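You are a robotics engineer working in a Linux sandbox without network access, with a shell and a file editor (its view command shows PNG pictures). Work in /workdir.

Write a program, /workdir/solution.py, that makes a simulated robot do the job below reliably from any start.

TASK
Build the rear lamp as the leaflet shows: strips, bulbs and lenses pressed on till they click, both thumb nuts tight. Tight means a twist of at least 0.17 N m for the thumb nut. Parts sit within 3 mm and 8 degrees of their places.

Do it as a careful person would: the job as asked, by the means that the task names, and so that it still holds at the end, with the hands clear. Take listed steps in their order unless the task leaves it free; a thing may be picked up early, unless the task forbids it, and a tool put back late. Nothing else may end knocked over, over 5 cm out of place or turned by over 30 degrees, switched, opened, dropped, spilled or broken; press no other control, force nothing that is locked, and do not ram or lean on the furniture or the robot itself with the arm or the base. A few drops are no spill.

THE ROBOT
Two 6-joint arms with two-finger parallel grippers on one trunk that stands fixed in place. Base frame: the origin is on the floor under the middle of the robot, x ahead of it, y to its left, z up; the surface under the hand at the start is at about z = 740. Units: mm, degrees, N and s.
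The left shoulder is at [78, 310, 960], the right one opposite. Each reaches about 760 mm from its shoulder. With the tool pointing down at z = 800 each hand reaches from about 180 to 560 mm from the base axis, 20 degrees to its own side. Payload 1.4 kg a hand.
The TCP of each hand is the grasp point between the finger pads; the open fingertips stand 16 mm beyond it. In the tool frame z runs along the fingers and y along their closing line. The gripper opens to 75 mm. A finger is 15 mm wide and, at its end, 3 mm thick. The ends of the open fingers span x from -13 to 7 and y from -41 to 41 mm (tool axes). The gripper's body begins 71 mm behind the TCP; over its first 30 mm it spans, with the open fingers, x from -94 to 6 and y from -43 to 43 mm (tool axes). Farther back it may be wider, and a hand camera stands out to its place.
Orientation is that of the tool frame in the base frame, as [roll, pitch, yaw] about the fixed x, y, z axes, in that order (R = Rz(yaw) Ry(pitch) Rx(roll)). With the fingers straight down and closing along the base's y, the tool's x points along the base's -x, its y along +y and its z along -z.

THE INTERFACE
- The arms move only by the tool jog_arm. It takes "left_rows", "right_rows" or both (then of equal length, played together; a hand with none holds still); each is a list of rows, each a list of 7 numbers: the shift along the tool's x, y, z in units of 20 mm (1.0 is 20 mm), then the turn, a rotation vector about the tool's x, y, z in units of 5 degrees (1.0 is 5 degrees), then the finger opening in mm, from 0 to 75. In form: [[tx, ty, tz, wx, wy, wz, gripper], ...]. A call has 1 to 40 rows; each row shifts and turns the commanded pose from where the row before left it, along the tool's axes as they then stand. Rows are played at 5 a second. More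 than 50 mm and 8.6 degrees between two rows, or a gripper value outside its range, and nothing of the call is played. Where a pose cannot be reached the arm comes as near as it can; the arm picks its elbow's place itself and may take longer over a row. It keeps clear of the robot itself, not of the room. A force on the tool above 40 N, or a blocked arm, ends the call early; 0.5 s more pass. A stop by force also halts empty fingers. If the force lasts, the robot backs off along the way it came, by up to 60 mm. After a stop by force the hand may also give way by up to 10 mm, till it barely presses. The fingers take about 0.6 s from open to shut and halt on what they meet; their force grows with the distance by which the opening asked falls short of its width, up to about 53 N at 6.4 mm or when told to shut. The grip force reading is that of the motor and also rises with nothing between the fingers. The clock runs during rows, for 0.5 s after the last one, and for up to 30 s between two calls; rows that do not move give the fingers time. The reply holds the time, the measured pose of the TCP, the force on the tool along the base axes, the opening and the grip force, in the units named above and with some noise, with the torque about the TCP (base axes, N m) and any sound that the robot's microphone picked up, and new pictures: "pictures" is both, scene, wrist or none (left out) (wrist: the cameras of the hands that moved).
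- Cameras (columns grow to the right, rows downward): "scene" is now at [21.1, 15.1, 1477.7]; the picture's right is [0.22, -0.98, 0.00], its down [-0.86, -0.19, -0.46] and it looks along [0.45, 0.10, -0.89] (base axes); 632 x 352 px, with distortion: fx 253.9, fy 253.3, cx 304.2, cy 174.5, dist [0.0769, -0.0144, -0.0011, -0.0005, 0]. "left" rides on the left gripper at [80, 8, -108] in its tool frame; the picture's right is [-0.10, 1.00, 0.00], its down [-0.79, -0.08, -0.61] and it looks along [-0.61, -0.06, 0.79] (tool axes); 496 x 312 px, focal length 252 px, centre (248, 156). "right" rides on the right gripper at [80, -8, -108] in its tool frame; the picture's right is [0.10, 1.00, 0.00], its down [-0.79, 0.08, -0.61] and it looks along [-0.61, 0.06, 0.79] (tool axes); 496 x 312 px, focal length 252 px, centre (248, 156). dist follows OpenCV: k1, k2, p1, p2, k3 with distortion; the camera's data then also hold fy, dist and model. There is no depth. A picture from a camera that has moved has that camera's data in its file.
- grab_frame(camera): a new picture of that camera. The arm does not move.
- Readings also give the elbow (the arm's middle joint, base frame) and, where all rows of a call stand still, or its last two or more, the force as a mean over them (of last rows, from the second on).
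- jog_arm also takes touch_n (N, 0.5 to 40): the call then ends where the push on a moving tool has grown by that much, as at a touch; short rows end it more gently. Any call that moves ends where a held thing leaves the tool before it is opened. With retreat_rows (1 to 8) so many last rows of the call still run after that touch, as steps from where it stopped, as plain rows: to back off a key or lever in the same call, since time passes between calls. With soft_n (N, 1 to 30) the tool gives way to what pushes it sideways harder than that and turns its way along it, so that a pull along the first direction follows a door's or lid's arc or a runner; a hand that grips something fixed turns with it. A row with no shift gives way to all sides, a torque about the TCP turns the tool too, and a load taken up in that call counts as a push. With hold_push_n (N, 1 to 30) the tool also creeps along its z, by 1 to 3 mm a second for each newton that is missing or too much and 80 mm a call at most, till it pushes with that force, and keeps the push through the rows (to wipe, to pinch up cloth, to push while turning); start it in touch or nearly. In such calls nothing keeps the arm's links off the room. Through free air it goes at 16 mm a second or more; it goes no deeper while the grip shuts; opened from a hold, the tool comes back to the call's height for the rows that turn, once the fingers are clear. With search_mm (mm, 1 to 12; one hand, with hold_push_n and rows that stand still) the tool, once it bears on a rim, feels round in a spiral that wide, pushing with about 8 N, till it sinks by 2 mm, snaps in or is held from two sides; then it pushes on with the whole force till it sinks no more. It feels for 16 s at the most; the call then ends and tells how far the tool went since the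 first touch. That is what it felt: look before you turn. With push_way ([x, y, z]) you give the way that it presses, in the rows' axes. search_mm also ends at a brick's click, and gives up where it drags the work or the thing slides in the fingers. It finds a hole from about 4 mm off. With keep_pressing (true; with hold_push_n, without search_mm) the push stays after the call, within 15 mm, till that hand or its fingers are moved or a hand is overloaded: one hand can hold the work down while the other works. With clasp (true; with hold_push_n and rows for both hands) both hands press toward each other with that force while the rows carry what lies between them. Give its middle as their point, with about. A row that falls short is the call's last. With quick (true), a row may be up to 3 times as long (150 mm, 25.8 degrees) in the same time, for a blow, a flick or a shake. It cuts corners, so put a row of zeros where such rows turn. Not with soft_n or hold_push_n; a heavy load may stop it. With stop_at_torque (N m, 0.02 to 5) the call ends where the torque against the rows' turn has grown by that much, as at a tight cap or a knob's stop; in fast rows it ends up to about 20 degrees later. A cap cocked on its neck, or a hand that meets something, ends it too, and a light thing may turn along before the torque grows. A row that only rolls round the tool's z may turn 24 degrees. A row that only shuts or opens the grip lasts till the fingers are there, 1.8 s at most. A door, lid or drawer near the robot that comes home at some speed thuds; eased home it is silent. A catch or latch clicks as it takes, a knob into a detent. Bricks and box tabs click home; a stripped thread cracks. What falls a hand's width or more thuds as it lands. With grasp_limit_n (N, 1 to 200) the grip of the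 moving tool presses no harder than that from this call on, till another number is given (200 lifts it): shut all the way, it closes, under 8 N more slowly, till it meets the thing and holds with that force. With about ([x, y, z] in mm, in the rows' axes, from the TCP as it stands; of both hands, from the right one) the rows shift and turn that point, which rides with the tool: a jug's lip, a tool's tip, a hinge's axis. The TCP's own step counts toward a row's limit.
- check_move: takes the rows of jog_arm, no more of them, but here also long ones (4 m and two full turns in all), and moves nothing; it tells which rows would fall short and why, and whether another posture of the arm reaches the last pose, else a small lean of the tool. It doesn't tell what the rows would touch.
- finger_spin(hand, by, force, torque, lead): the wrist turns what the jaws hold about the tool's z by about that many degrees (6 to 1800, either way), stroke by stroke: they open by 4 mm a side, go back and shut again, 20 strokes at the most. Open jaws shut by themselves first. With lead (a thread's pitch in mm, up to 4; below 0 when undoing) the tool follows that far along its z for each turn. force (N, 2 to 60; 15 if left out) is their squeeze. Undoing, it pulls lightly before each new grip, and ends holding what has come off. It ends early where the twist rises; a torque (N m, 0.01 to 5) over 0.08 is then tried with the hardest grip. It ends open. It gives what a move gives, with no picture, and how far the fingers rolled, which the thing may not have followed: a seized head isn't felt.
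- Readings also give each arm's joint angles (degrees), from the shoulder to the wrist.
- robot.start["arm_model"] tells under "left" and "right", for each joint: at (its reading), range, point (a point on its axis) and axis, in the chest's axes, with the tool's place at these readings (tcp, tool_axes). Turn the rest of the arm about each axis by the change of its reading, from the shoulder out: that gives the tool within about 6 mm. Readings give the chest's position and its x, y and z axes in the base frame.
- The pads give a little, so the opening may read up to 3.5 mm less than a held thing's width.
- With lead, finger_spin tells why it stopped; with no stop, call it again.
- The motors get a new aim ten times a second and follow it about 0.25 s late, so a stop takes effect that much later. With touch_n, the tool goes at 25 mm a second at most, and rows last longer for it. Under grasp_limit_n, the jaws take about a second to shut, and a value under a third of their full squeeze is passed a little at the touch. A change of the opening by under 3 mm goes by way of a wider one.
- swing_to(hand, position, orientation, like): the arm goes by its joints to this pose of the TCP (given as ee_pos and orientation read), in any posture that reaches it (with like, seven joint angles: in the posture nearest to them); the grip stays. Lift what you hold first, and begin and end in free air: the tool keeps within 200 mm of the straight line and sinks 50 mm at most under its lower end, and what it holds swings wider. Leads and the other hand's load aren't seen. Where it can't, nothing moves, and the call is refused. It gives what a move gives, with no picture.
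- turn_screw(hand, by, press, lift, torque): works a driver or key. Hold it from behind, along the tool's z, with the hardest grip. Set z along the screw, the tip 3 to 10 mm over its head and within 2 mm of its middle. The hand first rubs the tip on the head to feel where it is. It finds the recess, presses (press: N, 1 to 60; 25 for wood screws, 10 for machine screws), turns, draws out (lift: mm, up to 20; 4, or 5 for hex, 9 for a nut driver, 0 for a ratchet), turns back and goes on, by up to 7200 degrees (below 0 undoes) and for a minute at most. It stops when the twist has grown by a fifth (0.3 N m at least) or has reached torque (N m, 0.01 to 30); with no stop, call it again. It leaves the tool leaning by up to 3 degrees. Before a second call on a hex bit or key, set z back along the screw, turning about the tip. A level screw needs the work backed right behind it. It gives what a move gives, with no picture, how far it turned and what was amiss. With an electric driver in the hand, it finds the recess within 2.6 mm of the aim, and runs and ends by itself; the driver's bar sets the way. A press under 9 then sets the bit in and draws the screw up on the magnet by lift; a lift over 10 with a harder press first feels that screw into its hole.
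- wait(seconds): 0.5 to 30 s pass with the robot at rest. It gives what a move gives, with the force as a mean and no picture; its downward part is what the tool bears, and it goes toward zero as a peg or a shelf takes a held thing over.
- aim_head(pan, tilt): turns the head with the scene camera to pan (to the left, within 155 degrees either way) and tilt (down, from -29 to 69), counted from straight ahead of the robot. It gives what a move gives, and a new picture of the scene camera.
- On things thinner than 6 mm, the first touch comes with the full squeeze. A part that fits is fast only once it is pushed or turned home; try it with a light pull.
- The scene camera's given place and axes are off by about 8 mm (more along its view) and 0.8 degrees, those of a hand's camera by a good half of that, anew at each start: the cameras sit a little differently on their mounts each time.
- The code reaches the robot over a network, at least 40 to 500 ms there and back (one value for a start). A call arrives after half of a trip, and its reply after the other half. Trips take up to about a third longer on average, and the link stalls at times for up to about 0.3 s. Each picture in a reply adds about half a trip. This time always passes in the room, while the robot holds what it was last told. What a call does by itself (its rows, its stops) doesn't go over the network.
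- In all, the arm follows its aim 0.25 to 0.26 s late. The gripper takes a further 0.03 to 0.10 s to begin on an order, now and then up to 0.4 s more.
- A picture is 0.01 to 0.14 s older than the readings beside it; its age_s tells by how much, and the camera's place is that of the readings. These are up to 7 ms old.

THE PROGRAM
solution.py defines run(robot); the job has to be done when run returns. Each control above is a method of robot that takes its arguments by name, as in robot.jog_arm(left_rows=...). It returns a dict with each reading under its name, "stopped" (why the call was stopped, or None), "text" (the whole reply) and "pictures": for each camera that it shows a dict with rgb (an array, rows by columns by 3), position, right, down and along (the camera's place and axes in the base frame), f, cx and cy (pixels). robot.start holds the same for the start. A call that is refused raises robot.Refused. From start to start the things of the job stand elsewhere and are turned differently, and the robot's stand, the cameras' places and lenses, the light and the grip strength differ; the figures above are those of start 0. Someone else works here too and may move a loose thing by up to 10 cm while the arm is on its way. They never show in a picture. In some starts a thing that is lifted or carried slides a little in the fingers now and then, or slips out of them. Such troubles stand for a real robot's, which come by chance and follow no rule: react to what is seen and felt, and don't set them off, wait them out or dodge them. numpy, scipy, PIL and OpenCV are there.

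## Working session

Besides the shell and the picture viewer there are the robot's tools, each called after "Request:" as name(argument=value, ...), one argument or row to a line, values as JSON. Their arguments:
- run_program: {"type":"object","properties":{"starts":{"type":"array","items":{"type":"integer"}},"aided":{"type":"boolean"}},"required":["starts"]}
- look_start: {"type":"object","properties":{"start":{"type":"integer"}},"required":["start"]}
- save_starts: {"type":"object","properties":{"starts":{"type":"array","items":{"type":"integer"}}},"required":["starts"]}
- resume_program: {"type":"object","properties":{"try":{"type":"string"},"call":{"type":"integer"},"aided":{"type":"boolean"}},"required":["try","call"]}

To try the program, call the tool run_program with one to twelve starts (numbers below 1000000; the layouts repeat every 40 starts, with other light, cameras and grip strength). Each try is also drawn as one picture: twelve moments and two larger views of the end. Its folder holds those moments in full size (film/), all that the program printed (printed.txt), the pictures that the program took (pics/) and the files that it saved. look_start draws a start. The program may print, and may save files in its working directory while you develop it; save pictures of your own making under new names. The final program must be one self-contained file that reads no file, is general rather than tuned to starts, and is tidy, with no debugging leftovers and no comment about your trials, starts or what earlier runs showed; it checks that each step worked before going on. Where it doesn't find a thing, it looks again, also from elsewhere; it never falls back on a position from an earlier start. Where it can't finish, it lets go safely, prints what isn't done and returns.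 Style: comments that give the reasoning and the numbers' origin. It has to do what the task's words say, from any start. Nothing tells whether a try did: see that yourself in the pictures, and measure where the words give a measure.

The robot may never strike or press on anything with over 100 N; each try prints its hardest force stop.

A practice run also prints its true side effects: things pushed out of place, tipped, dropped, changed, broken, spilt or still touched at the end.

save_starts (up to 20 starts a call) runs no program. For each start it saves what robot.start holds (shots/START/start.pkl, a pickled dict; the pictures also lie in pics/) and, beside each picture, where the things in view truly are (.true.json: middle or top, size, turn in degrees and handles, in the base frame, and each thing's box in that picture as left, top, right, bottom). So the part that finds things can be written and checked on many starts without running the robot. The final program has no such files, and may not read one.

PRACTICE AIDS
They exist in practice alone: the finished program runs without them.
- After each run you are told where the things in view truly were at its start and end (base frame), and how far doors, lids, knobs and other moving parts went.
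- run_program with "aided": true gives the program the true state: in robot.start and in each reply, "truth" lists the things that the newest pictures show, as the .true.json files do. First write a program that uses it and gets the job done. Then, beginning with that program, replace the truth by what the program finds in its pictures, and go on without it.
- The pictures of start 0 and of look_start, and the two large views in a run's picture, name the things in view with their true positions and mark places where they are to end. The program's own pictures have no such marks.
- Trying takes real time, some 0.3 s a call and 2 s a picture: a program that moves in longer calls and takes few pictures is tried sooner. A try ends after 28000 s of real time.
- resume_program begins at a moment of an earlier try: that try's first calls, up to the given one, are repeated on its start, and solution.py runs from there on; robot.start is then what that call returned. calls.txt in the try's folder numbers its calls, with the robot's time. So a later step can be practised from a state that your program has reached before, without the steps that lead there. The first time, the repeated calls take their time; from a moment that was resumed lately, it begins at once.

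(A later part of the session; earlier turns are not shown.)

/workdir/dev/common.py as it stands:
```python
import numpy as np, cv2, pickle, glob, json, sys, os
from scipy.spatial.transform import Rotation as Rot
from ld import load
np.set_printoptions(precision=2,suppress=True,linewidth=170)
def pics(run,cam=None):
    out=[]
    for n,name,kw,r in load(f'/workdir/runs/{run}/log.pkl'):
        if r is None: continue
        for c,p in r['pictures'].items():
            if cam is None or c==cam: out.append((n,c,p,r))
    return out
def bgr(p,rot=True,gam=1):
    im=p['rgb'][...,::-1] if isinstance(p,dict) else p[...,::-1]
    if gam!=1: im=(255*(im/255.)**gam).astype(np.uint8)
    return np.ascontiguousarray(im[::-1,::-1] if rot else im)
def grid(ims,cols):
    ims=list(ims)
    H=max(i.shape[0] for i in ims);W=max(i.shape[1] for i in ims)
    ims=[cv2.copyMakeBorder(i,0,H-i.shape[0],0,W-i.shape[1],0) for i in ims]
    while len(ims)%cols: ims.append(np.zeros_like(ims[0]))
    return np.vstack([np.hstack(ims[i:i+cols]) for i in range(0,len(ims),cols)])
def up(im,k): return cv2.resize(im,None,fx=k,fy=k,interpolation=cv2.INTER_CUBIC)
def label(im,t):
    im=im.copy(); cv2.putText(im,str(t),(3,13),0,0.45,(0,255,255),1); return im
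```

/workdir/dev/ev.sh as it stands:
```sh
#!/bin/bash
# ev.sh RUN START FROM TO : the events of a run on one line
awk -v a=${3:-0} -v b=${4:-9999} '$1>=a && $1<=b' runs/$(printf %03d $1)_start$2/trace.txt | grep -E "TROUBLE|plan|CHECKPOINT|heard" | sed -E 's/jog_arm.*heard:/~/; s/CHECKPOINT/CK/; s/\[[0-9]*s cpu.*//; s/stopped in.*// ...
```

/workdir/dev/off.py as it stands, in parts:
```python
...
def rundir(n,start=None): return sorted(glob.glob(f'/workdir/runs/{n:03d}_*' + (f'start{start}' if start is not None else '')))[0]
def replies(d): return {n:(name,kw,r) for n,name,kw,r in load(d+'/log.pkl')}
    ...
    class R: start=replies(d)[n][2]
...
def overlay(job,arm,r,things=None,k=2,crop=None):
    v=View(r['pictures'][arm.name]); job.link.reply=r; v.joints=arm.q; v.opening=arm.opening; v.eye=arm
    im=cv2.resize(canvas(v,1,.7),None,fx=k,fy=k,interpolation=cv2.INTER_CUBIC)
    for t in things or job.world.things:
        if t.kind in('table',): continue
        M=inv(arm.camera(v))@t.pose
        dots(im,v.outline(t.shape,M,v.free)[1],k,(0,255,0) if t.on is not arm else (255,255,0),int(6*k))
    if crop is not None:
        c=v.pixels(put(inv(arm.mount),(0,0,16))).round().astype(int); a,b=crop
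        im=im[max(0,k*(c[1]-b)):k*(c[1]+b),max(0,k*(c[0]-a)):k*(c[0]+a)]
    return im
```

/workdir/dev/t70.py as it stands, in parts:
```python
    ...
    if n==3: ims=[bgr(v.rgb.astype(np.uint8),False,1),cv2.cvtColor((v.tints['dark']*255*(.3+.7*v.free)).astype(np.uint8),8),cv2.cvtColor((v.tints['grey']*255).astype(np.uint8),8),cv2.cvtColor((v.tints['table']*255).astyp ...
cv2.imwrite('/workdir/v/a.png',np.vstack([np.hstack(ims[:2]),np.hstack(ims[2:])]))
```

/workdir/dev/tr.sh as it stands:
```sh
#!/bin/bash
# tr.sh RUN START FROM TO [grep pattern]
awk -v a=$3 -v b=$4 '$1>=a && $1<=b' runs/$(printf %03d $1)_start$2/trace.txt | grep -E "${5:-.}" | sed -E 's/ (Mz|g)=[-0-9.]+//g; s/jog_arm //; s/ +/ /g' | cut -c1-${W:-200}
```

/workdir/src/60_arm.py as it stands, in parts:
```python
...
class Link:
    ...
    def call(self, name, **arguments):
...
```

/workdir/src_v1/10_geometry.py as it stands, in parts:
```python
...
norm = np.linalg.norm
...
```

```bash
cd /workdir; grep -h " blade " runs/037_start*/trace.txt | python -c "
import sys,re,numpy as np
for l in sys.stdin:
    a=np.array(re.findall(r'\[([^\]]*)\]',l)[0].split(),float); print(f'{a.max():.2f}/{np.median(a):.2f}',end=' ')
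"; echo; for s in 123 127 172 156; do echo $s; grep " blade " runs/037_start$s/trace.txt | cut -c1-200; done
```

```text
123
 600 TROUBLE the bulb's blade can't be made out
 618 blade 10 [0.46 0.45 0.45 0.51 0.54 0.56 0.6  0.6  0.73 0.76 0.77 0.72 0.52 0.5  0.48 0.48 0.47 0.47] [-0.42 -1.02 -0.07 -1.5   0.64 -4.37]
 638 blade -20 [0.58 0.59 0.62 0.56 0.57 0.63 0.6  0.89 0.88 0.88 0.83 0.67 0.63 0.59 0.56 0.59 0.61 0.57] [ 0.69 -0.34 -0.08 -0.91 -0.58 16.33]
 658 blade 40 [0.44 0.36 0.3  0.32 0.35 0.34 0.34 0.34 0.35 0.39 0.42 0.54 0.6  0.63 0.62 0.45 0.49 0.43] [ 0.65 -1.27  0.24 -1.28 -0.72 -0.12]
 678 blade -10 [0.5  0.49 0.46 0.48 0.47 0.47 0.53 0.55 0.77 0.77 0.77 0.74 0.55 0.49 0.45 0.51 0.47 0.44] [ 0.97 -0.3  -0.26 -0.75 -0.87 13.26]
127
 211 blade -10 [0.59 0.56 0.57 0.58 0.59 0.63 0.65 0.58 0.84 0.84 0.82 0.63 0.64 0.59 0.61 0.64 0.58 0.61] [ 0.47 -0.27  0.06 -0.57 -0.78  9.03]
 231 blade 60 [0.68 0.68 0.57 0.51 0.51 0.47 0.5  0.48 0.49 0.52 0.49 0.49 0.59 0.63 0.71 0.77 0.75 0.76] [ 0.05 -0.46  0.11 -0.37  0.09  4.8 ]
 252 TROUBLE the bulb's blade can't be made out
 271 blade -90 [0.66 0.62 0.54 0.42 0.42 0.51 0.4  0.38 0.39 0.42 0.42 0.42 0.42 0.41 0.43 0.46 0.62 0.65] [ 0.35 -0.58  0.33 -0.36 -0.29  1.41]
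 289 blade -30 [0.41 0.37 0.36 0.41 0.37 0.39 0.43 0.37 0.39 0.38 0.36 0.37 0.39 0.36 0.38 0.42 0.35 0.35] [-0.99  0.04  0.33  0.03 -0.11 -0.17]
 290 blade 0 [0.35 0.37 0.35 0.36 0.36 0.33 0.36 0.36 0.34 0.37 0.36 0.35 0.34 0.35 0.32 0.34 0.33 0.31] [-0.05  0.19 -0.12  0.18 -0.33 -4.32]
 291 blade -70 [0.39 0.38 0.4  0.37 0.37 0.37 0.4  0.38 0.39 0.37 0.38 0.38 0.39 0.36 0.37 0.39 0.36 0.4 ] [ 0.12  0.16 -0.07  0.13 -0.09  0.14]
 291 TROUBLE the bulb's blade can't be made out
172
 215 blade 20 [0.47 0.47 0.46 0.47 0.49 0.49 0.49 0.45 0.53 0.6  0.63 0.77 0.74 0.76 0.68 0.62 0.6  0.44] [ 0.01 -0.06  0.19 -0.14 -0.24  7.43]
 234 blade -10 [0.5  0.47 0.45 0.44 0.47 0.53 0.57 0.66 0.75 0.74 0.75 0.6  0.57 0.53 0.53 0.49 0.49 0.45] [ 0.06 -0.18 -0.09 -0.29 -0.23  8.5 ]
 254 blade 20 [0.52 0.5  0.45 0.48 0.47 0.47 0.48 0.47 0.54 0.64 0.69 0.75 0.71 0.74 0.66 0.63 0.53 0.47] [-0.25  1.24  0.16  0.31  0.29  6.91]
 274 TROUBLE the bulb's blade can't be made out
 292 blade -40 [0.53 0.57 0.58 0.53 0.75 0.78 0.73 0.67 0.64 0.63 0.58 0.58 0.57 0.51 0.46 0.47 0.46 0.49] [0.1  0.08 0.03 0.34 0.16 0.73]
156
 213 blade 10 [0.49 0.5  0.49 0.44 0.42 0.48 0.51 0.67 0.68 0.78 0.82 0.6  0.56 0.58 0.55 0.49 0.46 0.48] [ 0.1  -0.15  0.25 -0.32 -0.26 -6.81]
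 258 blade 70 [0.77 0.79 0.54 0.51 0.5  0.52 0.51 0.52 0.53 0.51 0.54 0.49 0.49 0.49 0.55 0.53 0.8  0.77] [ 0.18  0.17  0.05  0.23  0.04 12.86]
 278 blade 20 [0.45 0.47 0.43 0.47 0.47 0.41 0.46 0.49 0.71 0.71 0.74 0.75 0.53 0.47 0.45 0.49 0.46 0.44] [ 0.18 -0.25  0.42 -0.23 -0.32 -9.82]Traceback (most recent call last):
  File "<string>", line 4, in <module>
    a=np.array(re.findall(r'\[([^\]]*)\]',l)[0].split(),float); print(f'{a.max():.2f}/{np.median(a):.2f}',end=' ')
               ~~~~~~~~~~~~~~~~~~~~~~~~~~~~~^^^
IndexError: list index out of range
```

```bash
cd /workdir; W=170 dev/tr.sh 37 127 263 304 | grep -v "obs l housing" | sed -E 's/t=[0-9.]+ //' | cut -c1-150 | head -90
```

```text
 263 r 3 p=[260.9, -29.6, 807.0] F=[0.6, 1.7, -0.8] o=25.4
 263 obs r housing n67 sh0.95 d0.8 [-0.1 0.2 0.5 -0.1 0.1 -0.1]
 263 obs r white bulb n34 sh0.50 d2.9 [ 3. -0.5 1.8 0.2 0.2 -0.3]
 263 obs r white bulb n34 sh0.79 d2.7 [-4.4 -5. -2.9 -0.2 0. 0. ]
 263 plan white bulb left direct 30.0 [267.55 0.03 737.95]
 264 r 13 p=[322.5, -296.4, 1187.0] F=[0.2, 0.4, -2.7] o=25.4
 265 l 22 p=[240.9, 5.9, 844.3] F=[0.2, -0.7, 0.0] o=31.7
 265 recognise bulb white [271.31 0.03] 0.97 0.73
 265 obs l white bulb n34 sh0.44 d2.7 [ 2.7 -0.9 -0.8 -0.1 -0.3 0. ]
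 266 l 3 p=[249.8, -11.8, 813.3] F=[-0.9, 2.5, 0.8] o=31.7
 266 obs l white bulb n27 sh0.37 d1.5 [ 0.2 -1.4 0.3 -0.3 0.1 -0. ]
 267 l 6 p=[253.1, -24.0, 791.8] F=[-0.53, 1.71, 1.33] o=31.7
 267 at grip [-0.54 -0.02 0.54 0.2 -0.12 0.02]
 268 l 2 {'grasp_limit_n': 40} p=[253.0, -24.0, 792.0] F=[0.14, 0.02, 0.02] o=16.8
 269 l 2 p=[253.6, -24.3, 804.7] F=[0.0, -0.1, -3.2] o=16.8
 270 l 2 p=[252.3, -18.3, 825.8] F=[1.2, -2.6, -0.2] o=16.8
 271 l 16 p=[444.9, 219.4, 821.3] F=[1.0, 0.7, 0.2] o=16.8
 271 obs l white bulb n34 sh0.47 d2.0 [-1.4 -1.9 0.3 0.5 -0.3 -0. ]
 271 obs l white bulb n34 sh0.68 d1.5 [ 3.8 5.3 -2.1 1.9 -2.6 -2. ]
 271 blade -90 [0.66 0.62 0.54 0.42 0.42 0.51 0.4 0.38 0.39 0.42 0.42 0.42 0.42 0.41 0.43 0.46 0.62 0.65] [ 0.35 -0.58 0.33 -0.36 -0.29 1.41]
 271 obs l white bulb n77 sh0.78 d2.2 [ 0.2 -0.5 0.7 -0.6 -0.7 -0.9]
 272 l 11 p=[488.9, 163.5, 851.7] F=[-0.82, 0.56, 0.06] o=16.8
 272 obs l white bulb n34 sh0.38 d0.8 [-0.1 0.2 0.1 -0.1 0.1 0.1]
 272 obs l white bulb n34 sh0.68 d2.1 [-8.2 5.3 -3.6 3.9 6.5 0. ]
 273 l 4 p=[492.0, 166.3, 833.9] F=[0.9, -0.9, 1.0] o=16.8
 273 obs l white bulb n34 sh0.65 d0.9 [-1. 0.7 0.2 0.5 0.9 -0. ]
 273 obs l white bulb n34 sh0.74 d0.8 [-2.7 2.2 0.7 2. 2.5 -0.7]
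 273 CHECKPOINT white bulb over [697s cpu 59 rss 131]
 273 COMPARE white bulb [ 1.57 0.15 -7.51] 2.85
 273 try 0.0 0.0 0.0
 274 l 1 p=[491.2, 166.7, 831.4] F=[3.7, -2.0, -1.6] o=16.8
 275 l 5 p=[491.0, 167.6, 829.5] F=[1.13, -0.74, 0.14] o=16.8
 275 lower 14 [ 0.72 -0.48 14.33 0.02 -0.03 0.09] 0.14
 276 l 5 p=[490.0, 166.7, 827.3] F=[0.25, -0.02, 0.59] o=16.8
 276 lower 11 [-0.12 0.48 12.23 0.09 -0.08 0.06] 0.59
 277 l 5 p=[490.2, 166.0, 823.9] F=[-1.87, 1.63, 0.35] o=16.8
 277 lower 8 [-0.74 0.24 8.84 0.09 -0.08 -0.04] 0.35
 278 l 5 p=[490.7, 165.6, 821.0] F=[-0.15, 0.16, 1.03] o=16.8
 278 lower 5 [-1.08 -0.31 5.93 0.02 -0.06 -0.01] 1.03
 279 l 5 p=[490.6, 166.2, 817.6] F=[-0.16, 0.29, 0.72] o=16.8
 279 lower 2 [-0.52 -0.1 2.53 0.02 -0.05 -0.01] 0.72
 280 l 5 p=[490.5, 165.6, 815.2] F=[-0.87, 0.27, 1.72] o=16.8
 280 lower -1 [-1.09 -0.09 0.1 -0.05 -0.02 -0.07] 1.72
 281 l 5 p=[490.1, 165.9, 812.6] F=[0.16, -0.22, 1.26] o=16.8
 281 lower -4 [-0.82 0.38 -2.48 -0.05 -0.01 -0.07] 1.26
 282 l 5 p=[490.1, 165.4, 809.5] F=[-0.42, -0.06, 1.36] o=16.8
 282 lower -7 [-1.24 0.36 -5.51 -0.06 -0.04 0.03] 1.36
 283 l 5 p=[490.6, 165.9, 807.9] F=[-3.0, 1.16, 4.06] o=16.8
 283 lower -10 [-0.71 -0.01 -7.07 0.01 -0.07 0.09] 4.06
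 284 l 5 p=[490.2, 166.6, 806.9] F=[-0.94, -1.34, 8.33] o=16.8
 284 lower -13 [ 0.33 0.28 -8.01 -0.13 -0.58 0.08] 8.33
 285 l 5 p=[490.0, 166.8, 806.0] F=[-2.75, -2.24, 12.48] o=16.8
 285 lower -16 [ 0.66 0.41 -8.91 -0.21 -0.76 0.05] 12.48
 286 l 5 p=[490.6, 167.6, 804.7] F=[-4.85, -1.88, 15.79] o=16.8
 286 lower -19 [ 1.84 -0.19 -10.19 -0.21 -1.28 -0.23] 15.79
 286 pressed True False -7.82
 287 l 2 p=[490.6, 167.2, 807.5] F=[-0.4, -2.9, 4.7] o=16.8
 288 l 7 p=[490.3, 167.4, 831.7] F=[2.4, -1.9, -2.4] o=16.8
 289 l 12 p=[451.9, 220.9, 821.1] F=[-2.4, 1.2, -0.9] o=16.8
 289 obs l white bulb n34 sh0.82 d1.5 [-0.8 0.6 0.8 -0.3 -0.7 -0.3]
 289 blade -30 [0.41 0.37 0.36 0.41 0.37 0.39 0.43 0.37 0.39 0.38 0.36 0.37 0.39 0.36 0.38 0.42 0.35 0.35] [-0.99 0.04 0.33 0.03 -0.11 -0.17]
 290 l 5 p=[454.2, 215.5, 820.9] F=[-2.7, 0.8, 0.0] o=16.8
 290 obs l white bulb n34 sh0.71 d1.9 [-0.5 0.6 -0.4 -0.1 -0.5 -0.5]
 290 blade 0 [0.35 0.37 0.35 0.36 0.36 0.33 0.36 0.36 0.34 0.37 0.36 0.35 0.34 0.35 0.32 0.34 0.33 0.31] [-0.05 0.19 -0.12 0.18 -0.33 -4.32]
 291 l 9 p=[451.2, 223.0, 819.2] F=[2.0, -0.6, -0.2] o=16.8
 291 obs l white bulb n34 sh0.76 d0.9 [-0. 0.1 -0.3 0.3 -0. -0.1]
 291 blade -70 [0.39 0.38 0.4 0.37 0.37 0.37 0.4 0.38 0.39 0.37 0.38 0.38 0.39 0.36 0.37 0.39 0.36 0.4 ] [ 0.12 0.16 -0.07 0.13 -0.09 0.14]
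 291 TROUBLE the bulb's blade can't be made out
 292 l 4 p=[450.4, 223.0, 843.1] F=[0.9, -0.2, -1.6] o=16.8
 293 l 13 p=[381.8, 444.3, 821.5] F=[-0.1, -0.9, 0.1] o=16.8
 293 obs l white bulb n34 sh0.74 d0.5 [ 0.2 -0.2 -0.2 0.1 0.1 1.3]
 294 l 2 p=[380.5, 443.4, 808.7] F=[-0.8, 0.5, 1.2] o=16.8
 295 l 5 p=[381.2, 443.4, 805.4] F=[-0.98, -0.03, 0.95] o=16.8
 295 lower 4 [-0.4 -0.24 4.33 0.19 0.07 0.15] 0.95
 296 l 5 p=[380.9, 444.1, 802.7] F=[0.11, 0.11, 1.25] o=16.8
 296 lower 1 [ 0.06 0.25 1.63 0.12 -0.01 0.15] 1.25
 297 l 5 p=[381.3, 444.2, 798.6] F=[-0.8, -0.18, 1.37] o=16.8
 297 lower -2 [ 0.32 -0.02 -2.4 0.12 -0.01 0.15] 1.37
 298 l 5 p=[380.6, 444.2, 796.8] F=[-0.22, 0.08, 1.25] o=16.8
 298 lower -5 [-0.07 0.56 -4.17 0.12 -0.01 0.15] 1.25
 299 l 5 p=[381.0, 444.3, 793.3] F=[-3.11, -1.39, 5.59] o=16.8
 299 lower -8 [ 0.2 0.29 -7.61 0.12 -0.01 0.15] 5.59
 300 l 2 p=[381.0, 444.7, 793.7] F=[-0.4, -0.2, 1.3] o=16.8
 301 l 3 p=[381.7, 443.9, 794.0] F=[-0.28, 0.04, 0.04] o=24.8
 302 l 2 p=[370.4, 439.4, 807.5] F=[2.4, 1.6, -2.9] o=24.8
 303 l 3 p=[354.6, 428.4, 833.5] F=[1.8, 0.8, -1.0] o=24.8
 303 obs l white bulb n34 sh0.24 d1.6 [-3.6 2.3 -0.1 -0. 0. 0.2]
 303 obs l white bulb n34 sh0.15 d1.4 [-6. 2.5 -0.4 0. -0.1 -0. ]
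 303 plan white bulb left direct 30.0 [389.86 425.7 740. ]
 304 l 8 p=[346.1, 460.3, 844.0] F=[-0.7, -1.8, -0.5] o=31.0
```

```bash
cd /workdir; W=170 dev/tr.sh 37 156 291 324 | grep -E "bulb|^ ?[0-9]+ [lr] |TROUBLE|surveyed" | grep -v recognise | sed -E 's/t=[0-9.]+ //; s/F=.*//' | cut -c1-120 | head -70; grep -h "things" runs/037_start156/trace.txt | cut -c1-900
```

```text
 291 l 3 p=[461.3, 187.0, 842.1] 
 291 obs l white bulb n16 sh0.81 d1.6 [ 0.8 0.1 0.4 -0. 0.1 -0. ]
 291 CHECKPOINT white bulb on [843s cpu 75 rss 130]
 292 l 6 p=[376.8, 18.8, 929.6] 
 292 surveyed 106.0 [376.98 24.46 930. ]
 293 l 5 p=[333.5, -113.0, 871.1] 
 293 surveyed 81.4 [ 334. -106.23 870. ]
 294 l 13 p=[479.0, 331.5, 931.1] 
 294 surveyed 91.0 [478.98 329.3 930. ]
 295 l 7 p=[405.6, 537.1, 869.2] 
 295 surveyed 101.4 [408.2 534.86 870. ]
 296 l 8 p=[404.4, 535.7, 870.4] 
 296 surveyed 62.2 [408.2 534.86 870. ]
 297 l 10 p=[377.5, 672.5, 928.7] 
 297 surveyed 53.4 [381.47 669.81 930. ]
 298 l 16 p=[502.5, 81.6, 932.7] 
 298 surveyed 70.2 [500.41 85.2 930. ]
 299 l 10 p=[215.0, -173.1, 929.8] 
 299 surveyed 61.8 [ 219.53 -163.3 930. ]
 300 l 7 p=[218.8, -170.1, 870.7] 
 300 surveyed 38.16 [ 219.53 -163.3 870. ]
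 301 l 20 p=[325.2, 486.1, 929.2] 
 301 surveyed 43.92 [333.58 484.53 930. ]
 302 l 17 p=[522.2, 461.9, 869.5] 
 302 surveyed 36.17 [523.3 459.53 870. ]
 303 l 15 p=[544.2, 331.3, 930.4] 
 303 surveyed 29.24 [548.81 334.18 930. ]
 304 l 10 p=[379.5, 673.6, 932.6] 
 304 surveyed 32.29 [381.47 669.81 930. ]
 305 l 11 p=[265.4, 739.2, 872.0] 
 305 surveyed 19.13 [274.8 740.41 870. ]
 306 l 22 p=[424.6, -23.5, 926.6] 
 306 surveyed 29.16 [429.81 -21.47 930. ]
 307 l 19 p=[308.3, 76.6, 872.2] 
 307 surveyed 21.75 [309.05 83.5 870. ]
 308 l 5 p=[437.7, 113.2, 932.6] 
 308 surveyed 14.85 [437.49 115.88 930. ]
 309 l 11 p=[327.9, -111.2, 931.2] 
 309 surveyed 14.71 [ 334. -106.23 930. ]
 310 l 11 p=[496.5, 84.5, 932.3] 
 310 surveyed 10.26 [500.41 85.2 930. ]
 311 l 22 p=[468.6, 575.1, 934.6] 
 311 surveyed 14.31 [466.23 574. 930. ]
 312 l 16 p=[518.1, 459.2, 931.4] 
 312 surveyed 12.37 [523.3 459.53 930. ]
 313 l 6 p=[400.5, 534.5, 932.1] 
 313 surveyed 9.83 [408.2 534.86 930. ]
 314 l 9 p=[372.8, 669.2, 933.4] 
 314 surveyed 8.45 [381.47 669.81 930. ]
 315 l 5 p=[238.4, 676.5, 930.7] 
 315 surveyed 7.49 [244.12 677.49 930. ]
 316 l 7 p=[460.0, 574.1, 929.8] 
 316 surveyed 5.59 [466.23 574. 930. ]
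 317 l 10 p=[465.2, 218.6, 931.4] 
 317 surveyed 6.24 [472.28 219.86 930. ]
 318 l 10 p=[327.4, -108.8, 932.7] 
 318 surveyed 6.62 [ 334. -106.23 930. ]
 319 l 16 p=[428.3, -27.0, 932.0] 
 319 surveyed 5.56 [429.81 -21.47 930. ]
 320 l 7 p=[244.2, 18.5, 869.4] 
 320 obs l red bulb n30 sh0.90 d0.2 [-0.3 0. -0. -0. 0. 0.5]
 320 discover red bulb [247.2 33.77 739.98] []
 320 surveyed 4.31 [244.53 26.42 870. ]
 320 plan red bulb left direct 30.0 [247.2 33.77 739.98]
 321 l 11 p=[232.6, 63.4, 826.1] 
 321 obs l red bulb n34 sh0.00 d0.0 [ 0. -0. 0. -0. -0. 0.]
 322 l 3 p=[236.8, 44.1, 795.7] 
 322 obs l red bulb n34 sh0.00 d0.0 [ 0. -0. 0. 0. -0. 0.]
 322 TROUBLE the red bulb doesn't show clearly
 323 l 3 p=[236.8, 44.0, 795.8] 
  71 things [('bezel', 4, [317.0, 270.0, 740.0]), ('red lens', 4, [631.0, 250.0, 740.0]), ('cup', 4, [576.0, 92.0, 739.0]), ('cup', 4, [624.0, 397.0, 739.0]), ('white bulb', 4, [544.0, 23.0, 740.0]), ('red bulb', 4, [284.0, 27.0, 741.0]), ('nut', 4, [339.0, -44.0, 740.0]), ('orange bulb', 4, [400.0, -7.0, 741.0]), ('strip', 4, [382.0, 514.0, 740.0]), ('white lens', 4, [311.0, 585.0, 740.0]), ('cup', 4, [527.0, 530.0, 740.0]), ('red lens', 4, [335.0, 718.0, 740.0]), ('strip', 4, [375.0, -98.0, 740.0]), ('rack', 4, [480.0, -75.0, 740.0]), ('cup', 4, [381.0, -196.0, 740.0]), ('nut', 4, [490.0, -246.0, 740.0]), ('red bulb', 4, [621.0, -161.0, 740.0]), ('orange lens', 2, [703.0, 674.0, 740.0])] []
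```

```bash
cd /workdir; W=170 dev/tr.sh 37 156 226 258 | grep -E "red bulb|^ ?[0-9]+ [lr] |TROUBLE|forget" | grep -v "recognise" | sed -E 's/t=[0-9.]+ //' | cut -c1-110 | head -70; cat > dev/t71.py <<'E'
from off import *
import sys
# montage of wrist pictures: RUN:START:call,call...
ims=[]
for a in sys.argv[1:]:
    run,st,calls=a.split(':'); R=replies(rundir(int(run),st))
    for n in map(int,calls.split(',')):
        for k,p in R[n][2]['pictures'].items():
            im=bgr(p['rgb'],False,.8); im=cv2.resize(im,(496,312)); cv2.putText(im,f'{st}:{n}',(5,15),0,.5,(0,255,255)); ims.append(im)
while len(ims)%3: ims.append(ims[0]*0)
cv2.imwrite('/workdir/v/a.png',np.vstack([np.hstack(ims[i:i+3]) for i in range(0,len(ims),3)]))
E
cd dev; python t71.py 37:127:266,271,272 37:156:249,251,252,253,320,322
```

```text
 226 l 3 p=[464.3, 339.9, 842.6] F=[3.4, -0.5, -1.0] o=25.8
 227 l 22 p=[259.8, 169.5, 932.0] F=[1.3, -1.3, 0.6] o=15.0
 228 l 13 p=[334.5, 118.5, 869.6] F=[-2.5, 0.4, -0.2] o=15.0
 229 l 9 p=[250.0, -81.2, 870.8] F=[-1.1, 1.8, -0.7] o=15.0
 230 l 7 p=[248.6, -80.0, 930.3] F=[0.5, -1.0, -0.1] o=15.0
 231 l 25 p=[72.4, 522.9, 977.0] F=[0.3, 3.4, 1.6] o=15.0
 232 r 11 p=[226.3, -121.2, 930.7] F=[2.3, 0.9, 0.5] o=14.5
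 233 r 3 p=[290.2, -58.3, 928.9] F=[-2.2, -2.3, -0.5] o=14.5
 234 r 8 p=[286.0, -57.0, 932.6] F=[-0.3, -1.5, -0.1] o=14.5
 235 r 4 p=[287.1, -57.0, 935.6] F=[1.4, 1.2, 0.1] o=14.5
 235 plan red bulb right relay 30.0 [ 621.85 -160.69 739.86]
 236 r 10 p=[586.5, -167.2, 835.7] F=[0.5, -1.1, 0.1] o=31.5
 236 obs r red bulb n34 sh1.00 d1.6 [-0. 1.6 0.5 0.2 -0. 0. ]
 237 r 3 p=[606.0, -160.6, 804.6] F=[-3.2, -1.2, 0.6] o=31.5
 237 obs r red bulb n34 sh1.00 d0.9 [ 0.1 0.4 0.4 0.1 -0. -0.7]
 238 r 6 p=[617.9, -156.5, 784.2] F=[-2.48, -0.5, 0.41] o=31.5
 239 r 2 {'grasp_limit_n': 40} p=[618.0, -156.5, 784.1] F=[-0.79, -0.1, 0.87] o=16.8
 240 r 2 p=[618.3, -155.9, 794.2] F=[-0.1, 0.3, -1.4] o=16.8
 241 r 2 p=[612.5, -158.9, 818.2] F=[2.5, 0.3, -0.8] o=16.8
 242 r 17 p=[253.8, 7.3, 805.0] F=[1.8, 2.4, -0.9] o=16.8
 242 obs r red bulb n34 sh0.76 d1.2 [ 0.5 0. 0.6 0.2 -0.3 -0. ]
 243 r 2 p=[254.3, 7.7, 792.7] F=[-0.1, -1.0, 1.1] o=16.8
 244 r 6 p=[254.0, 7.8, 788.7] F=[-0.12, -0.54, 0.8] o=16.8
 245 r 5 p=[253.5, 7.7, 785.3] F=[0.13, -0.21, 1.7] o=16.8
 246 r 5 p=[255.8, 10.2, 784.9] F=[-1.24, -2.04, 6.4] o=16.8
 247 r 2 p=[256.9, 11.2, 785.9] F=[0.6, -0.1, -0.5] o=16.8
 248 r 3 p=[256.9, 11.2, 785.8] F=[-0.15, 0.06, -0.17] o=25.8
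 249 r 3 p=[251.8, 3.5, 803.1] F=[0.9, 1.1, -0.4] o=25.8
 250 r 3 p=[243.9, -8.6, 828.9] F=[1.0, 1.4, -1.3] o=25.8
 250 obs r red bulb n34 sh1.00 d0.8 [1.2 0.1 0.3 0. 0. 0.1]
 250 plan red bulb left direct 30.0 [269.11 5.08 740.11]
 251 r 13 p=[318.9, -298.3, 1207.9] F=[-0.5, 0.8, -1.9] o=25.8
 252 l 20 p=[250.3, 26.9, 830.2] F=[1.1, -1.3, 0.8] o=31.0
 252 obs l red bulb n34 sh1.00 d2.5 [-1.9 -1.5 1.1 -0.1 0.3 0.3]
 253 l 3 p=[256.1, 13.9, 797.4] F=[-1.2, 0.9, 0.9] o=31.0
 253 obs l red bulb n34 sh1.00 d2.2 [-1.1 0.6 -0. 0.1 0.2 -0.2]
 254 l 6 p=[259.8, 1.0, 776.2] F=[-0.43, 2.12, 1.02] o=31.0
 255 l 2 {'grasp_limit_n': 40} p=[260.9, 0.6, 776.5] F=[-0.32, 0.71, 0.63] o=16.8
 256 l 2 p=[260.2, 1.0, 789.0] F=[-0.2, -0.7, -1.5] o=16.8
 257 l 2 p=[257.8, 5.6, 809.2] F=[1.3, -1.8, -0.3] o=16.8
 258 l 14 p=[423.1, 247.4, 818.7] F=[1.0, 0.0, 0.1] o=16.8
 258 obs l red bulb n34 sh0.76 d1.2 [ 0.1 0.3 0.7 -0.2 0. -0. ]
 258 obs l red bulb n75 sh0.84 d0.9 [0.3 0.1 0.3 0.4 0.4 0.5]
```

View /workdir/v/a.png

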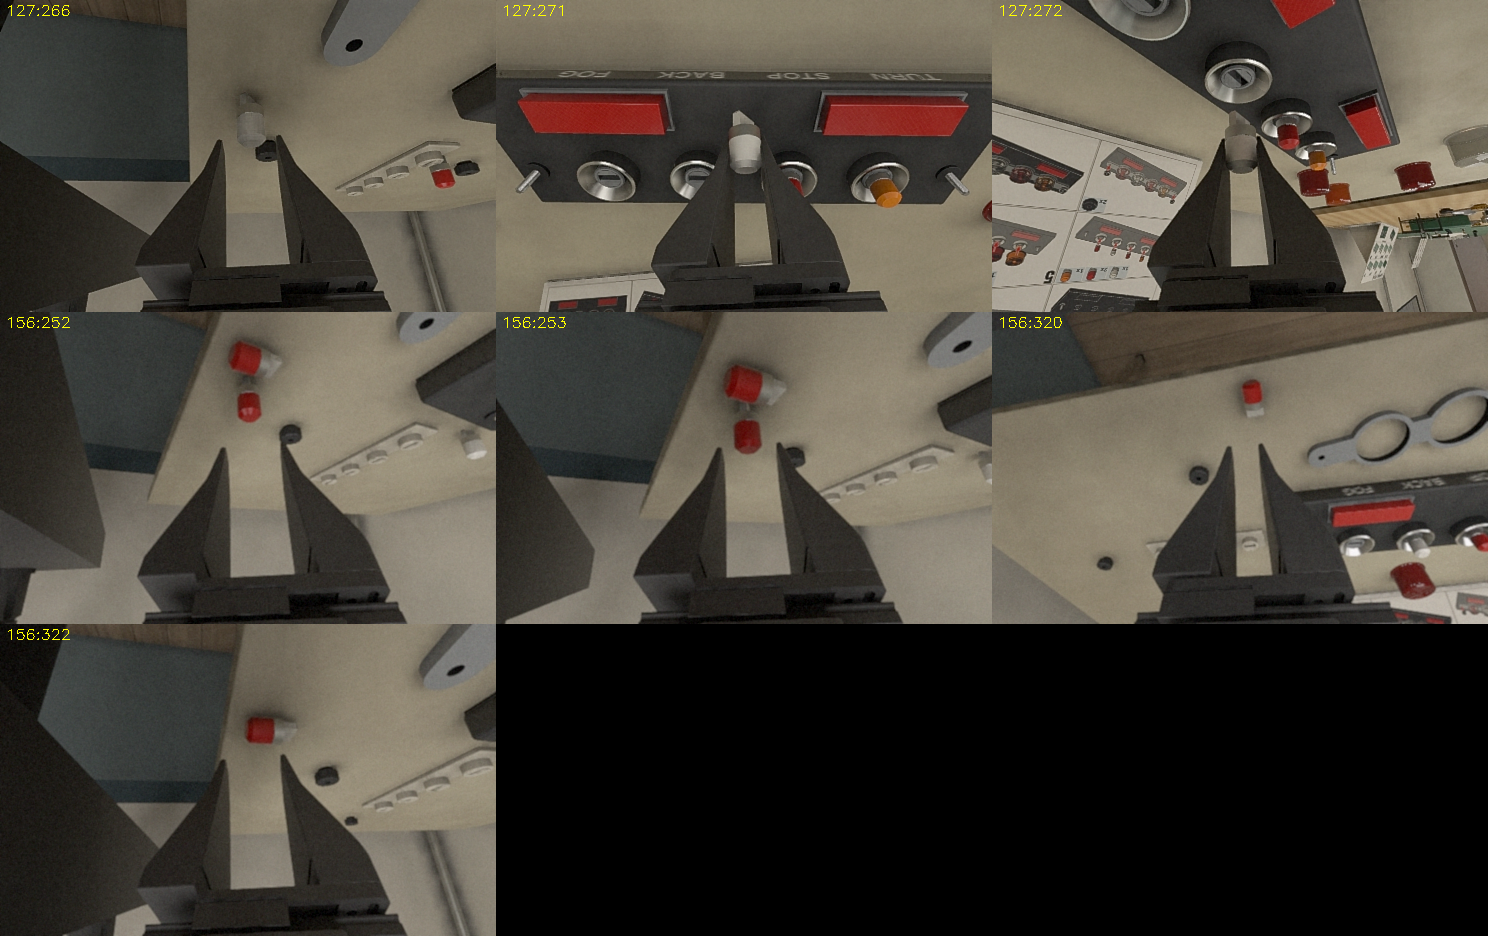

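```bash
cd /workdir; grep -n "forget" runs/037_start*/trace.txt | cut -c1-120; cat > dev/t72.py <<'E'
from off import *
import sys
run,st,x,y=sys.argv[1:5]; R=replies(rundir(int(run),st)); last=None
for n,(name,kw,r) in R.items():
    for t in r.get('truth') or []:
        if sys.argv[5] in t['name'] and norm(np.array(t['centre'][:2])-(float(x),float(y)))<60:
            s=(tuple(t['centre']),tuple(t['size']))
            if s!=last: print(n,r['t'],t['name'],s,t.get('yaw'))
            else: prev=n
            last=s
E
cd dev; python t72.py 37 156 284 27 "red bulb" | head; cd ..;  W=900 dev/ev.sh 37 156 60 230
```

```text
runs/037_start123/trace.txt:1508: 595 forget nut [ 576.26 -248.2 ] 1.0 0.57
runs/037_start123/trace.txt:2018: 797 forget bezel [308.63 177.57] 0.49 0.21
runs/037_start127/trace.txt:920: 304 forget white bulb [389.86 425.7 ] 0.76 -0.03
runs/037_start127/trace.txt:953: 312 forget white bulb [364.49 440.44] 1.0 0.99
runs/037_start127/trace.txt:1033: 324 forget white bulb [363.24 445.98] 1.0 0.49
runs/037_start147/trace.txt:111:  17 forget red lens [312.36 413.03] 1.0 0.51
runs/037_start147/trace.txt:152:  20 forget white lens [443.15 440.62] 1.0 0.62
runs/037_start148/trace.txt:298:  39 forget white lens [418.03 225.16] 1.0 0.56
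runs/037_start156/trace.txt:992: 186 forget red bulb [284.64  26.52] 1.0 0.0
runs/037_start156/trace.txt:1512: 326 forget red bulb [247.21  33.77] 1.0 0.57
runs/037_start156/trace.txt:1562: 336 forget white bulb [269.29  15.77] 1.0 0.22
runs/037_start172/trace.txt:58:  13 forget white bulb [295.53  66.1 ] 1.0 0.0
runs/037_start172/trace.txt:234:  34 forget orange bulb [490.08 -33.5 ] 0.94 0.0
runs/037_start172/trace.txt:301:  39 forget white lens [556.   -18.52] 0.82 0.44
0 0.0 red bulb ((284.0, 26.0, 757.0), (18.0, 18.0, 34.0)) -88.0
182 495.8 red bulb ((259.0, 31.0, 749.0), (18.0, 18.0, 34.0)) -90.0
242 643.2 red bulb ((264.0, -1.0, 776.0), (18.0, 18.0, 34.0)) 127.0
242 643.2 red bulb ((259.0, 31.0, 749.0), (18.0, 18.0, 34.0)) -90.0
243 644.6 red bulb ((265.0, 0.0, 765.0), (18.0, 18.0, 34.0)) 127.0
243 644.6 red bulb ((259.0, 31.0, 749.0), (18.0, 18.0, 34.0)) -90.0
244 646.7 red bulb ((265.0, -1.0, 760.0), (18.0, 18.0, 34.0)) 127.0
244 646.7 red bulb ((259.0, 31.0, 749.0), (18.0, 18.0, 34.0)) -90.0
245 648.5 red bulb ((265.0, -1.0, 757.0), (18.0, 18.0, 34.0)) 127.0
245 648.5 red bulb ((259.0, 31.0, 749.0), (18.0, 18.0, 34.0)) -90.0
 71 CK begun ; 71 plan strip left direct 0 [382 513]; 79 CK strip over ; 85 ~ snap; 89 CK strip on ; 89 plan strip left direct 10 [375 -97]; 97 CK strip over ; 102 ~ snap; 106 CK strip on ; 106 plan cup left direct 20 [623 397]; 114 CK cup over ; 126 CK cup on ; 126 plan cup left direct 20 [576 92]; 134 CK cup over ; 147 CK cup on ; 147 plan cup left direct 0 [526 529]; 155 CK cup over ; 168 CK cup on ; 168 plan cup right relay 0 [ 381 -195]; 184 plan cup left direct 0 [289 -24]; 193 CK cup over ; 206 CK cup on ; 206 plan orange bulb left direct 30 [400 -6]; 215 CK orange bulb over ; 222 ~ snap; 226 CK orange bulb on ;
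```

```bash
cd /workdir; cat > dev/t72.py <<'E'
from off import *
import sys
run,st,x,y=sys.argv[1:5]; R=replies(rundir(int(run),st)); last=None
for n,(name,kw,r) in R.items():
    for t in r.get('truth') or []:
        if sys.argv[5] in t['name'] and norm(np.array(t['centre'][:2])-(float(x),float(y)))<60 and 150<n<190: print(n,t['centre'],end='; ')
E
cd dev; python t72.py 37 156 284 27 "red bulb"; cd ..; echo; W=170 dev/tr.sh 37 156 168 186 | grep -E "^ ?[0-9]+ [lr] |TROUBLE|obs r cup|lower" | sed -E 's/t=[0-9.]+ //' | cut -c1-110 | head -50; cd dev; python t71.py 37:156:170,171,176,182,183,184 
```

```text
151 [284.0, 26.0, 757.0]; 152 [284.0, 26.0, 757.0]; 153 [284.0, 26.0, 757.0]; 154 [284.0, 26.0, 757.0]; 155 [284.0, 26.0, 757.0]; 156 [284.0, 26.0, 757.0]; 157 [284.0, 26.0, 757.0]; 158 [284.0, 26.0, 757.0]; 159 [284.0, 26.0, 757.0]; 160 [284.0, 26.0, 757.0]; 161 [284.0, 26.0, 757.0]; 162 [284.0, 26.0, 757.0]; 163 [284.0, 26.0, 757.0]; 164 [284.0, 26.0, 757.0]; 165 [284.0, 26.0, 757.0]; 166 [284.0, 26.0, 757.0]; 167 [284.0, 26.0, 757.0]; 168 [284.0, 26.0, 757.0]; 169 [284.0, 26.0, 757.0]; 170 [284.0, 26.0, 757.0]; 171 [284.0, 26.0, 757.0]; 172 [284.0, 26.0, 757.0]; 173 [284.0, 26.0, 757.0]; 174 [284.0, 26.0, 757.0]; 175 [284.0, 26.0, 757.0]; 176 [284.0, 26.0, 757.0]; 177 [284.0, 26.0, 757.0]; 178 [284.0, 26.0, 757.0]; 179 [284.0, 26.0, 757.0]; 180 [284.0, 26.0, 757.0]; 181 [284.0, 26.0, 757.0]; 182 [259.0, 31.0, 749.0]; 183 [259.0, 31.0, 749.0]; 184 [259.0, 31.0, 749.0]; 185 [259.0, 31.0, 749.0]; 186 [259.0, 31.0, 749.0]; 187 [259.0, 31.0, 749.0]; 188 [259.0, 31.0, 749.0]; 189 [259.0, 31.0, 749.0]; 
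 168 l 3 p=[477.3, 209.6, 828.5] F=[0.4, -0.1, -1.4] o=51.0
 169 l 18 p=[73.7, 521.1, 978.7] F=[0.6, 1.4, 1.2] o=51.0
 170 r 11 p=[385.1, -189.7, 823.6] F=[-2.1, -0.8, 1.2] o=57.0
 170 obs r cup n72 sh0.65 d1.1 [-0.3 0.1 -0. -0. -0. -0.1]
 171 r 4 p=[380.8, -191.9, 781.4] F=[-0.1, 0.4, 0.8] o=57.0
 171 obs r cup n72 sh0.72 d1.5 [-0.3 0.3 -0.4 0. 0.1 -0.1]
 172 r 5 p=[381.4, -191.1, 759.8] F=[-0.37, 0.06, 1.07] o=57.0
 173 r 2 {'grasp_limit_n': 30} p=[381.7, -191.9, 759.9] F=[0.26, -0.27, 0.15] o=43.0
 174 r 2 p=[382.2, -191.9, 771.5] F=[0.3, -0.1, -1.9] o=43.0
 175 r 2 p=[381.7, -192.4, 794.7] F=[1.6, -0.1, -3.3] o=43.0
 176 r 13 p=[284.1, -14.5, 780.1] F=[-1.0, -0.3, 0.8] o=43.0
 176 obs r cup n72 sh0.67 d0.5 [ 0.3 0.1 0.1 0.1 -0.4 -0. ]
 176 obs r cup n72 sh0.71 d0.6 [-0.8 -0.3 2. -0. -0.7 0. ]
 177 r 2 p=[284.5, -13.9, 767.7] F=[-1.0, -1.7, 2.2] o=43.0
 178 r 5 p=[284.8, -13.8, 765.0] F=[-0.37, 0.11, 1.03] o=43.0
 178 lower 4 [ 0.67 0.06 4.42 0.05 -0.09 -0.13] 1.03
 179 r 5 p=[283.9, -14.3, 761.8] F=[-0.98, -1.12, 1.06] o=43.0
 179 lower 1 [-0.36 0.06 1.24 0.02 0.01 -0.13] 1.06
 180 r 5 p=[283.3, -14.1, 760.8] F=[-1.33, -1.8, 6.08] o=43.0
 180 lower -2 [-0.76 0.51 0.24 0.02 0.01 -0.03] 6.08
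 181 r 2 p=[283.2, -14.0, 761.4] F=[1.8, 2.9, 2.5] o=43.0
 182 r 3 p=[282.8, -13.6, 761.1] F=[-0.61, -0.86, 0.97] o=51.0
 183 r 2 p=[282.4, -14.9, 774.1] F=[0.3, 2.7, -1.6] o=51.0
 184 r 3 p=[282.9, -14.0, 809.7] F=[0.2, 0.6, -1.3] o=51.0
 184 obs r cup n72 sh0.67 d0.4 [ 0.6 0.5 -0.2 -0. -0. -0. ]
 184 obs r cup n72 sh0.65 d0.4 [ 0.7 0.5 -0.3 -0.2 -0.1 -0. ]
 185 r 13 p=[319.1, -299.1, 1207.8] F=[-0.4, 0.1, 0.1] o=51.0
 186 l 24 p=[285.6, -28.8, 823.8] F=[-1.8, 2.3, 0.0] o=57.0
```

View /workdir/v/a.png

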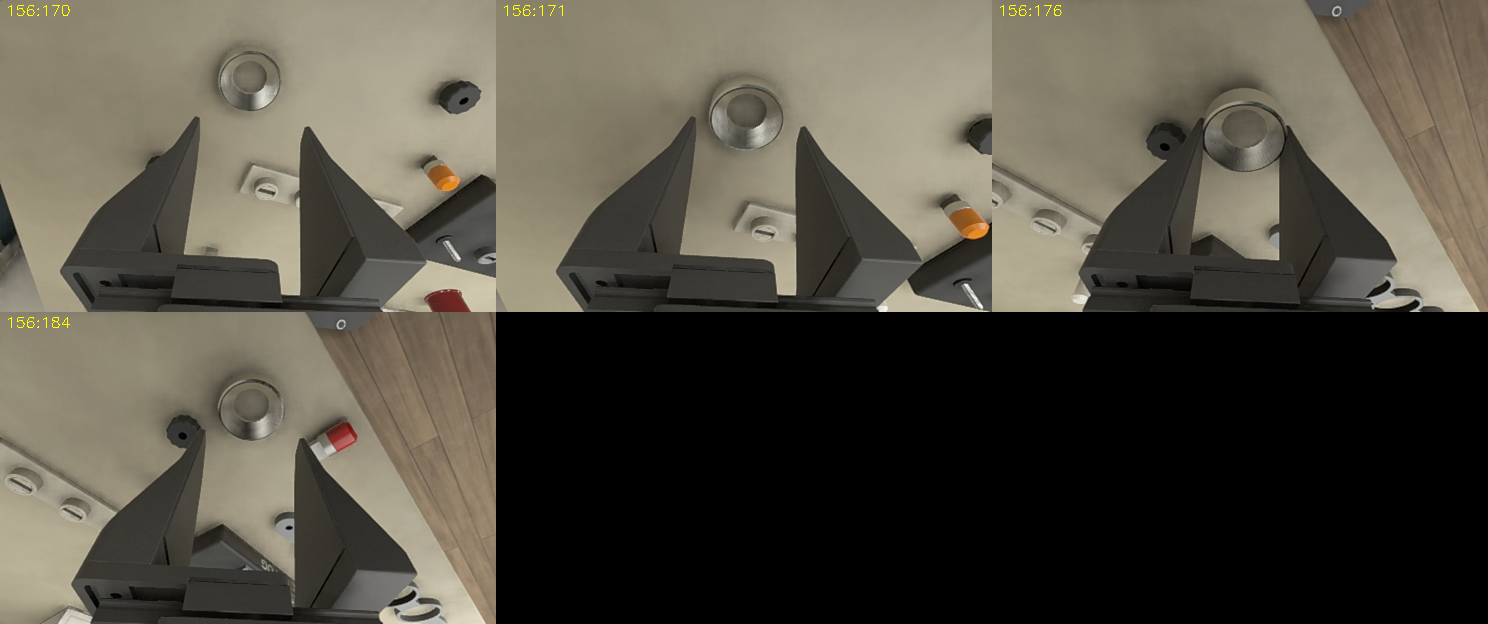

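```bash
cd /workdir; W=2600 dev/ev.sh 37 123 0 9999; grep -E "COMPARE|errors" runs/037_start123/trace.txt | cut -c1-110 | head -24; grep -E "stroke|run down|nut (True|False)" runs/037_start123/trace.txt | cut -c1-100 | head -14; grep " twist" runs/037_start123/trace.txt | head -60 | awk '{printf "%s ", $3}'
```

```text
 35 CK begun ; 35 plan strip right relay 0 [ 554 -173]; 50 plan strip left direct 47 [266 0]; 60 CK strip over ; 94 CK strip over ; 135 CK strip over ; 178 TROUBLE the strip doesn't go in; 187 plan strip left direct 47 [390 173]; 196 CK strip over ; 229 CK strip over ; 258 CK strip over ; 291 TROUBLE the strip doesn't go in; 300 plan strip left direct 47 [417 224]; 309 CK strip over ; 347 CK strip over ; 350 TROUBLE the robot refused a call: row 1 steps farther than a row can; nothing moved; 358 plan strip left direct 47 [412 226]; 367 CK strip over ; 403 CK strip over ; 409 ~ snap; 413 CK strip on ; 413 plan strip left direct 0 [291 453]; 421 CK strip over ; 451 CK strip over ; 459 ~ snap; 463 CK strip on ; 463 plan cup left direct 20 [414 -96]; 471 CK cup over ; 498 CK cup on ; 498 plan cup left direct 30 [604 485]; 506 CK cup over ; 519 CK cup on ; 519 plan cup left direct 10 [512 516]; 527 CK cup over ; 540 CK cup on ; 540 plan cup right relay 0 [ 357 -317]; 556 plan cup left direct 0 [290 -75]; 565 CK cup over ; 592 CK cup on ; 592 plan orange bulb right direct 40 [ 618 -234]; 600 TROUBLE the bulb's blade can't be made out; 610 plan orange bulb left direct 30 [274 10]; 620 CK orange bulb over ; 627 ~ snap; 631 CK orange bulb on ; 631 plan red bulb left direct 30 [411 22]; 640 CK red bulb over ; 647 ~ snap; 651 CK red bulb on ; 651 plan white bulb left direct 30 [390 96]; 660 CK white bulb over ; 667 ~ snap; 671 CK white bulb on ; 671 plan red bulb left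 direct 30 [454 -29]; 680 CK red bulb over ; 687 ~ snap; 691 CK red bulb on ; 691 plan orange lens left direct 20 [390 468]; 699 CK orange lens over ; 710 ~ snap; 714 CK orange lens on ; 714 plan red lens left direct 40 [599 600]; 723 CK red lens over ; 739 CK red lens over ; 748 ~ snap; 752 CK red lens on ; 752 plan white lens left direct 10 [402 312]; 760 CK white lens over ; 770 ~ snap; 774 CK white lens on ; 774 plan red lens left direct 10 [389 634]; 782 CK red lens over ; 792 ~ snap; 796 CK red lens on ; 796 plan bezel left direct 10 [308 177]; 797 TROUBLE the bezel isn't where it was; 800 plan bezel left direct 10 [301 181]; 808 CK bezel over ; 831 CK bezel on ; 833 plan nut right direct 30 [512 -52]; 841 CK nut over ; 869 CK nut on ; 869 plan nut right relay 20 [ 576 -248]; 885 plan nut left direct 0 [265 1]; 894 CK nut over ; 953 CK nut on ;1125 ~ pop;1193 TROUBLE the nut doesn't get tight;1435 TROUBLE the nut doesn't get tight;1677 TROUBLE the nut doesn't get tight;1917 TROUBLE the nut doesn't get tight;2159 TROUBLE the nut doesn't get tight;2399 TROUBLE the nut doesn't get tight;
  11 errors [ 0.61 -0.4  -0.48 -4.2   1.23  2.59 -3.81 -3.32 -0.87]
  29 errors [ 0.27  0.54  0.67 -3.47  0.01  3.08 -2.5  -1.99 -0.61]
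 421 COMPARE strip [ 0.55 -2.09 -0.76] -0.53
 451 COMPARE strip [-1.13 -1.17  0.89] -1.08
 471 COMPARE cup [0.05 2.56 1.08] 0.0
 506 COMPARE cup [ 0.03  0.1  -1.09] 0.0
 527 COMPARE cup [-0.2   0.24  0.15] 0.0
 565 COMPARE cup [ 0.21 -0.89  0.36] 0.0
 620 COMPARE orange bulb [0.17 1.93 0.7 ] -3.23
 640 COMPARE red bulb [0.05 0.54 0.79] 0.89
 660 COMPARE white bulb [-0.73  2.13  1.28] 0.67
 680 COMPARE red bulb [ 0.36 -0.4   0.93] 0.86
 699 COMPARE orange lens [-0.71  0.54  0.66] 0.0
 723 COMPARE red lens [-0.65 -0.28 -0.61] 0.0
 739 COMPARE red lens [ 0.14 -1.27  0.31] 0.0
 760 COMPARE white lens [0.38 0.95 0.68] 0.0
 782 COMPARE red lens [0.13 0.03 1.01] 0.0
 808 COMPARE bezel [-0.01 -1.06  0.06] -0.66
 841 COMPARE nut [-0.21  1.43  0.03] 0.0
 853 stroke left 16 30.0
 868 run down 0.05
 869 nut True [0. 0. 0. 0. 0. 0.]
 906 stroke left 30 0.0
 952 run down 0.06
 953 nut True [-0.19 -0.05  0.21  0.    0.   -0.01]
 953 stroke left 14 30.0
1013 nut False [-0.11 -0.11  4.41  0.04 -0.07  0.03]
1073 nut False [-0.18  0.03  4.17  0.06 -0.07 -0.01]
1133 nut False [-0.24  0.25  4.2   0.04 -0.07 -0.01]
1193 nut False [-0.14  0.06  4.01  0.08 -0.07 -0.01]
1195 stroke left 14 30.0
1255 nut False [-0.02 -0.11  3.74  0.07 -0.03 -0.01]
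1315 nut False [-0.06  0.01  3.68  0.05 -0.05 -0.01]
-0.01 0.03 0.0 -0.02 -0.01 -0.03 0.0 -0.01 0.01 0.01 -0.02 -0.02 -0.04 -0.02 -0.01 0.0 -0.05 -0.01 -0.02 -0.03 -0.02 -0.02 -0.02 -0.02 -0.0 -0.06 -0.03 -0.02 -0.02 0.0 -0.05 -0.02 0.01 -0.02 -0.01 -0.02 -0.02 -0.01 -0.03 -0.04 -0.02 -0.02 -0.05 -0.05 -0.04 -0.05 -0.05 -0.07 -0.04 -0.05 -0.03 -0.04 -0.05 -0.06 0.03 -0.02 -0.08 0.01 0.02 0.06 
```

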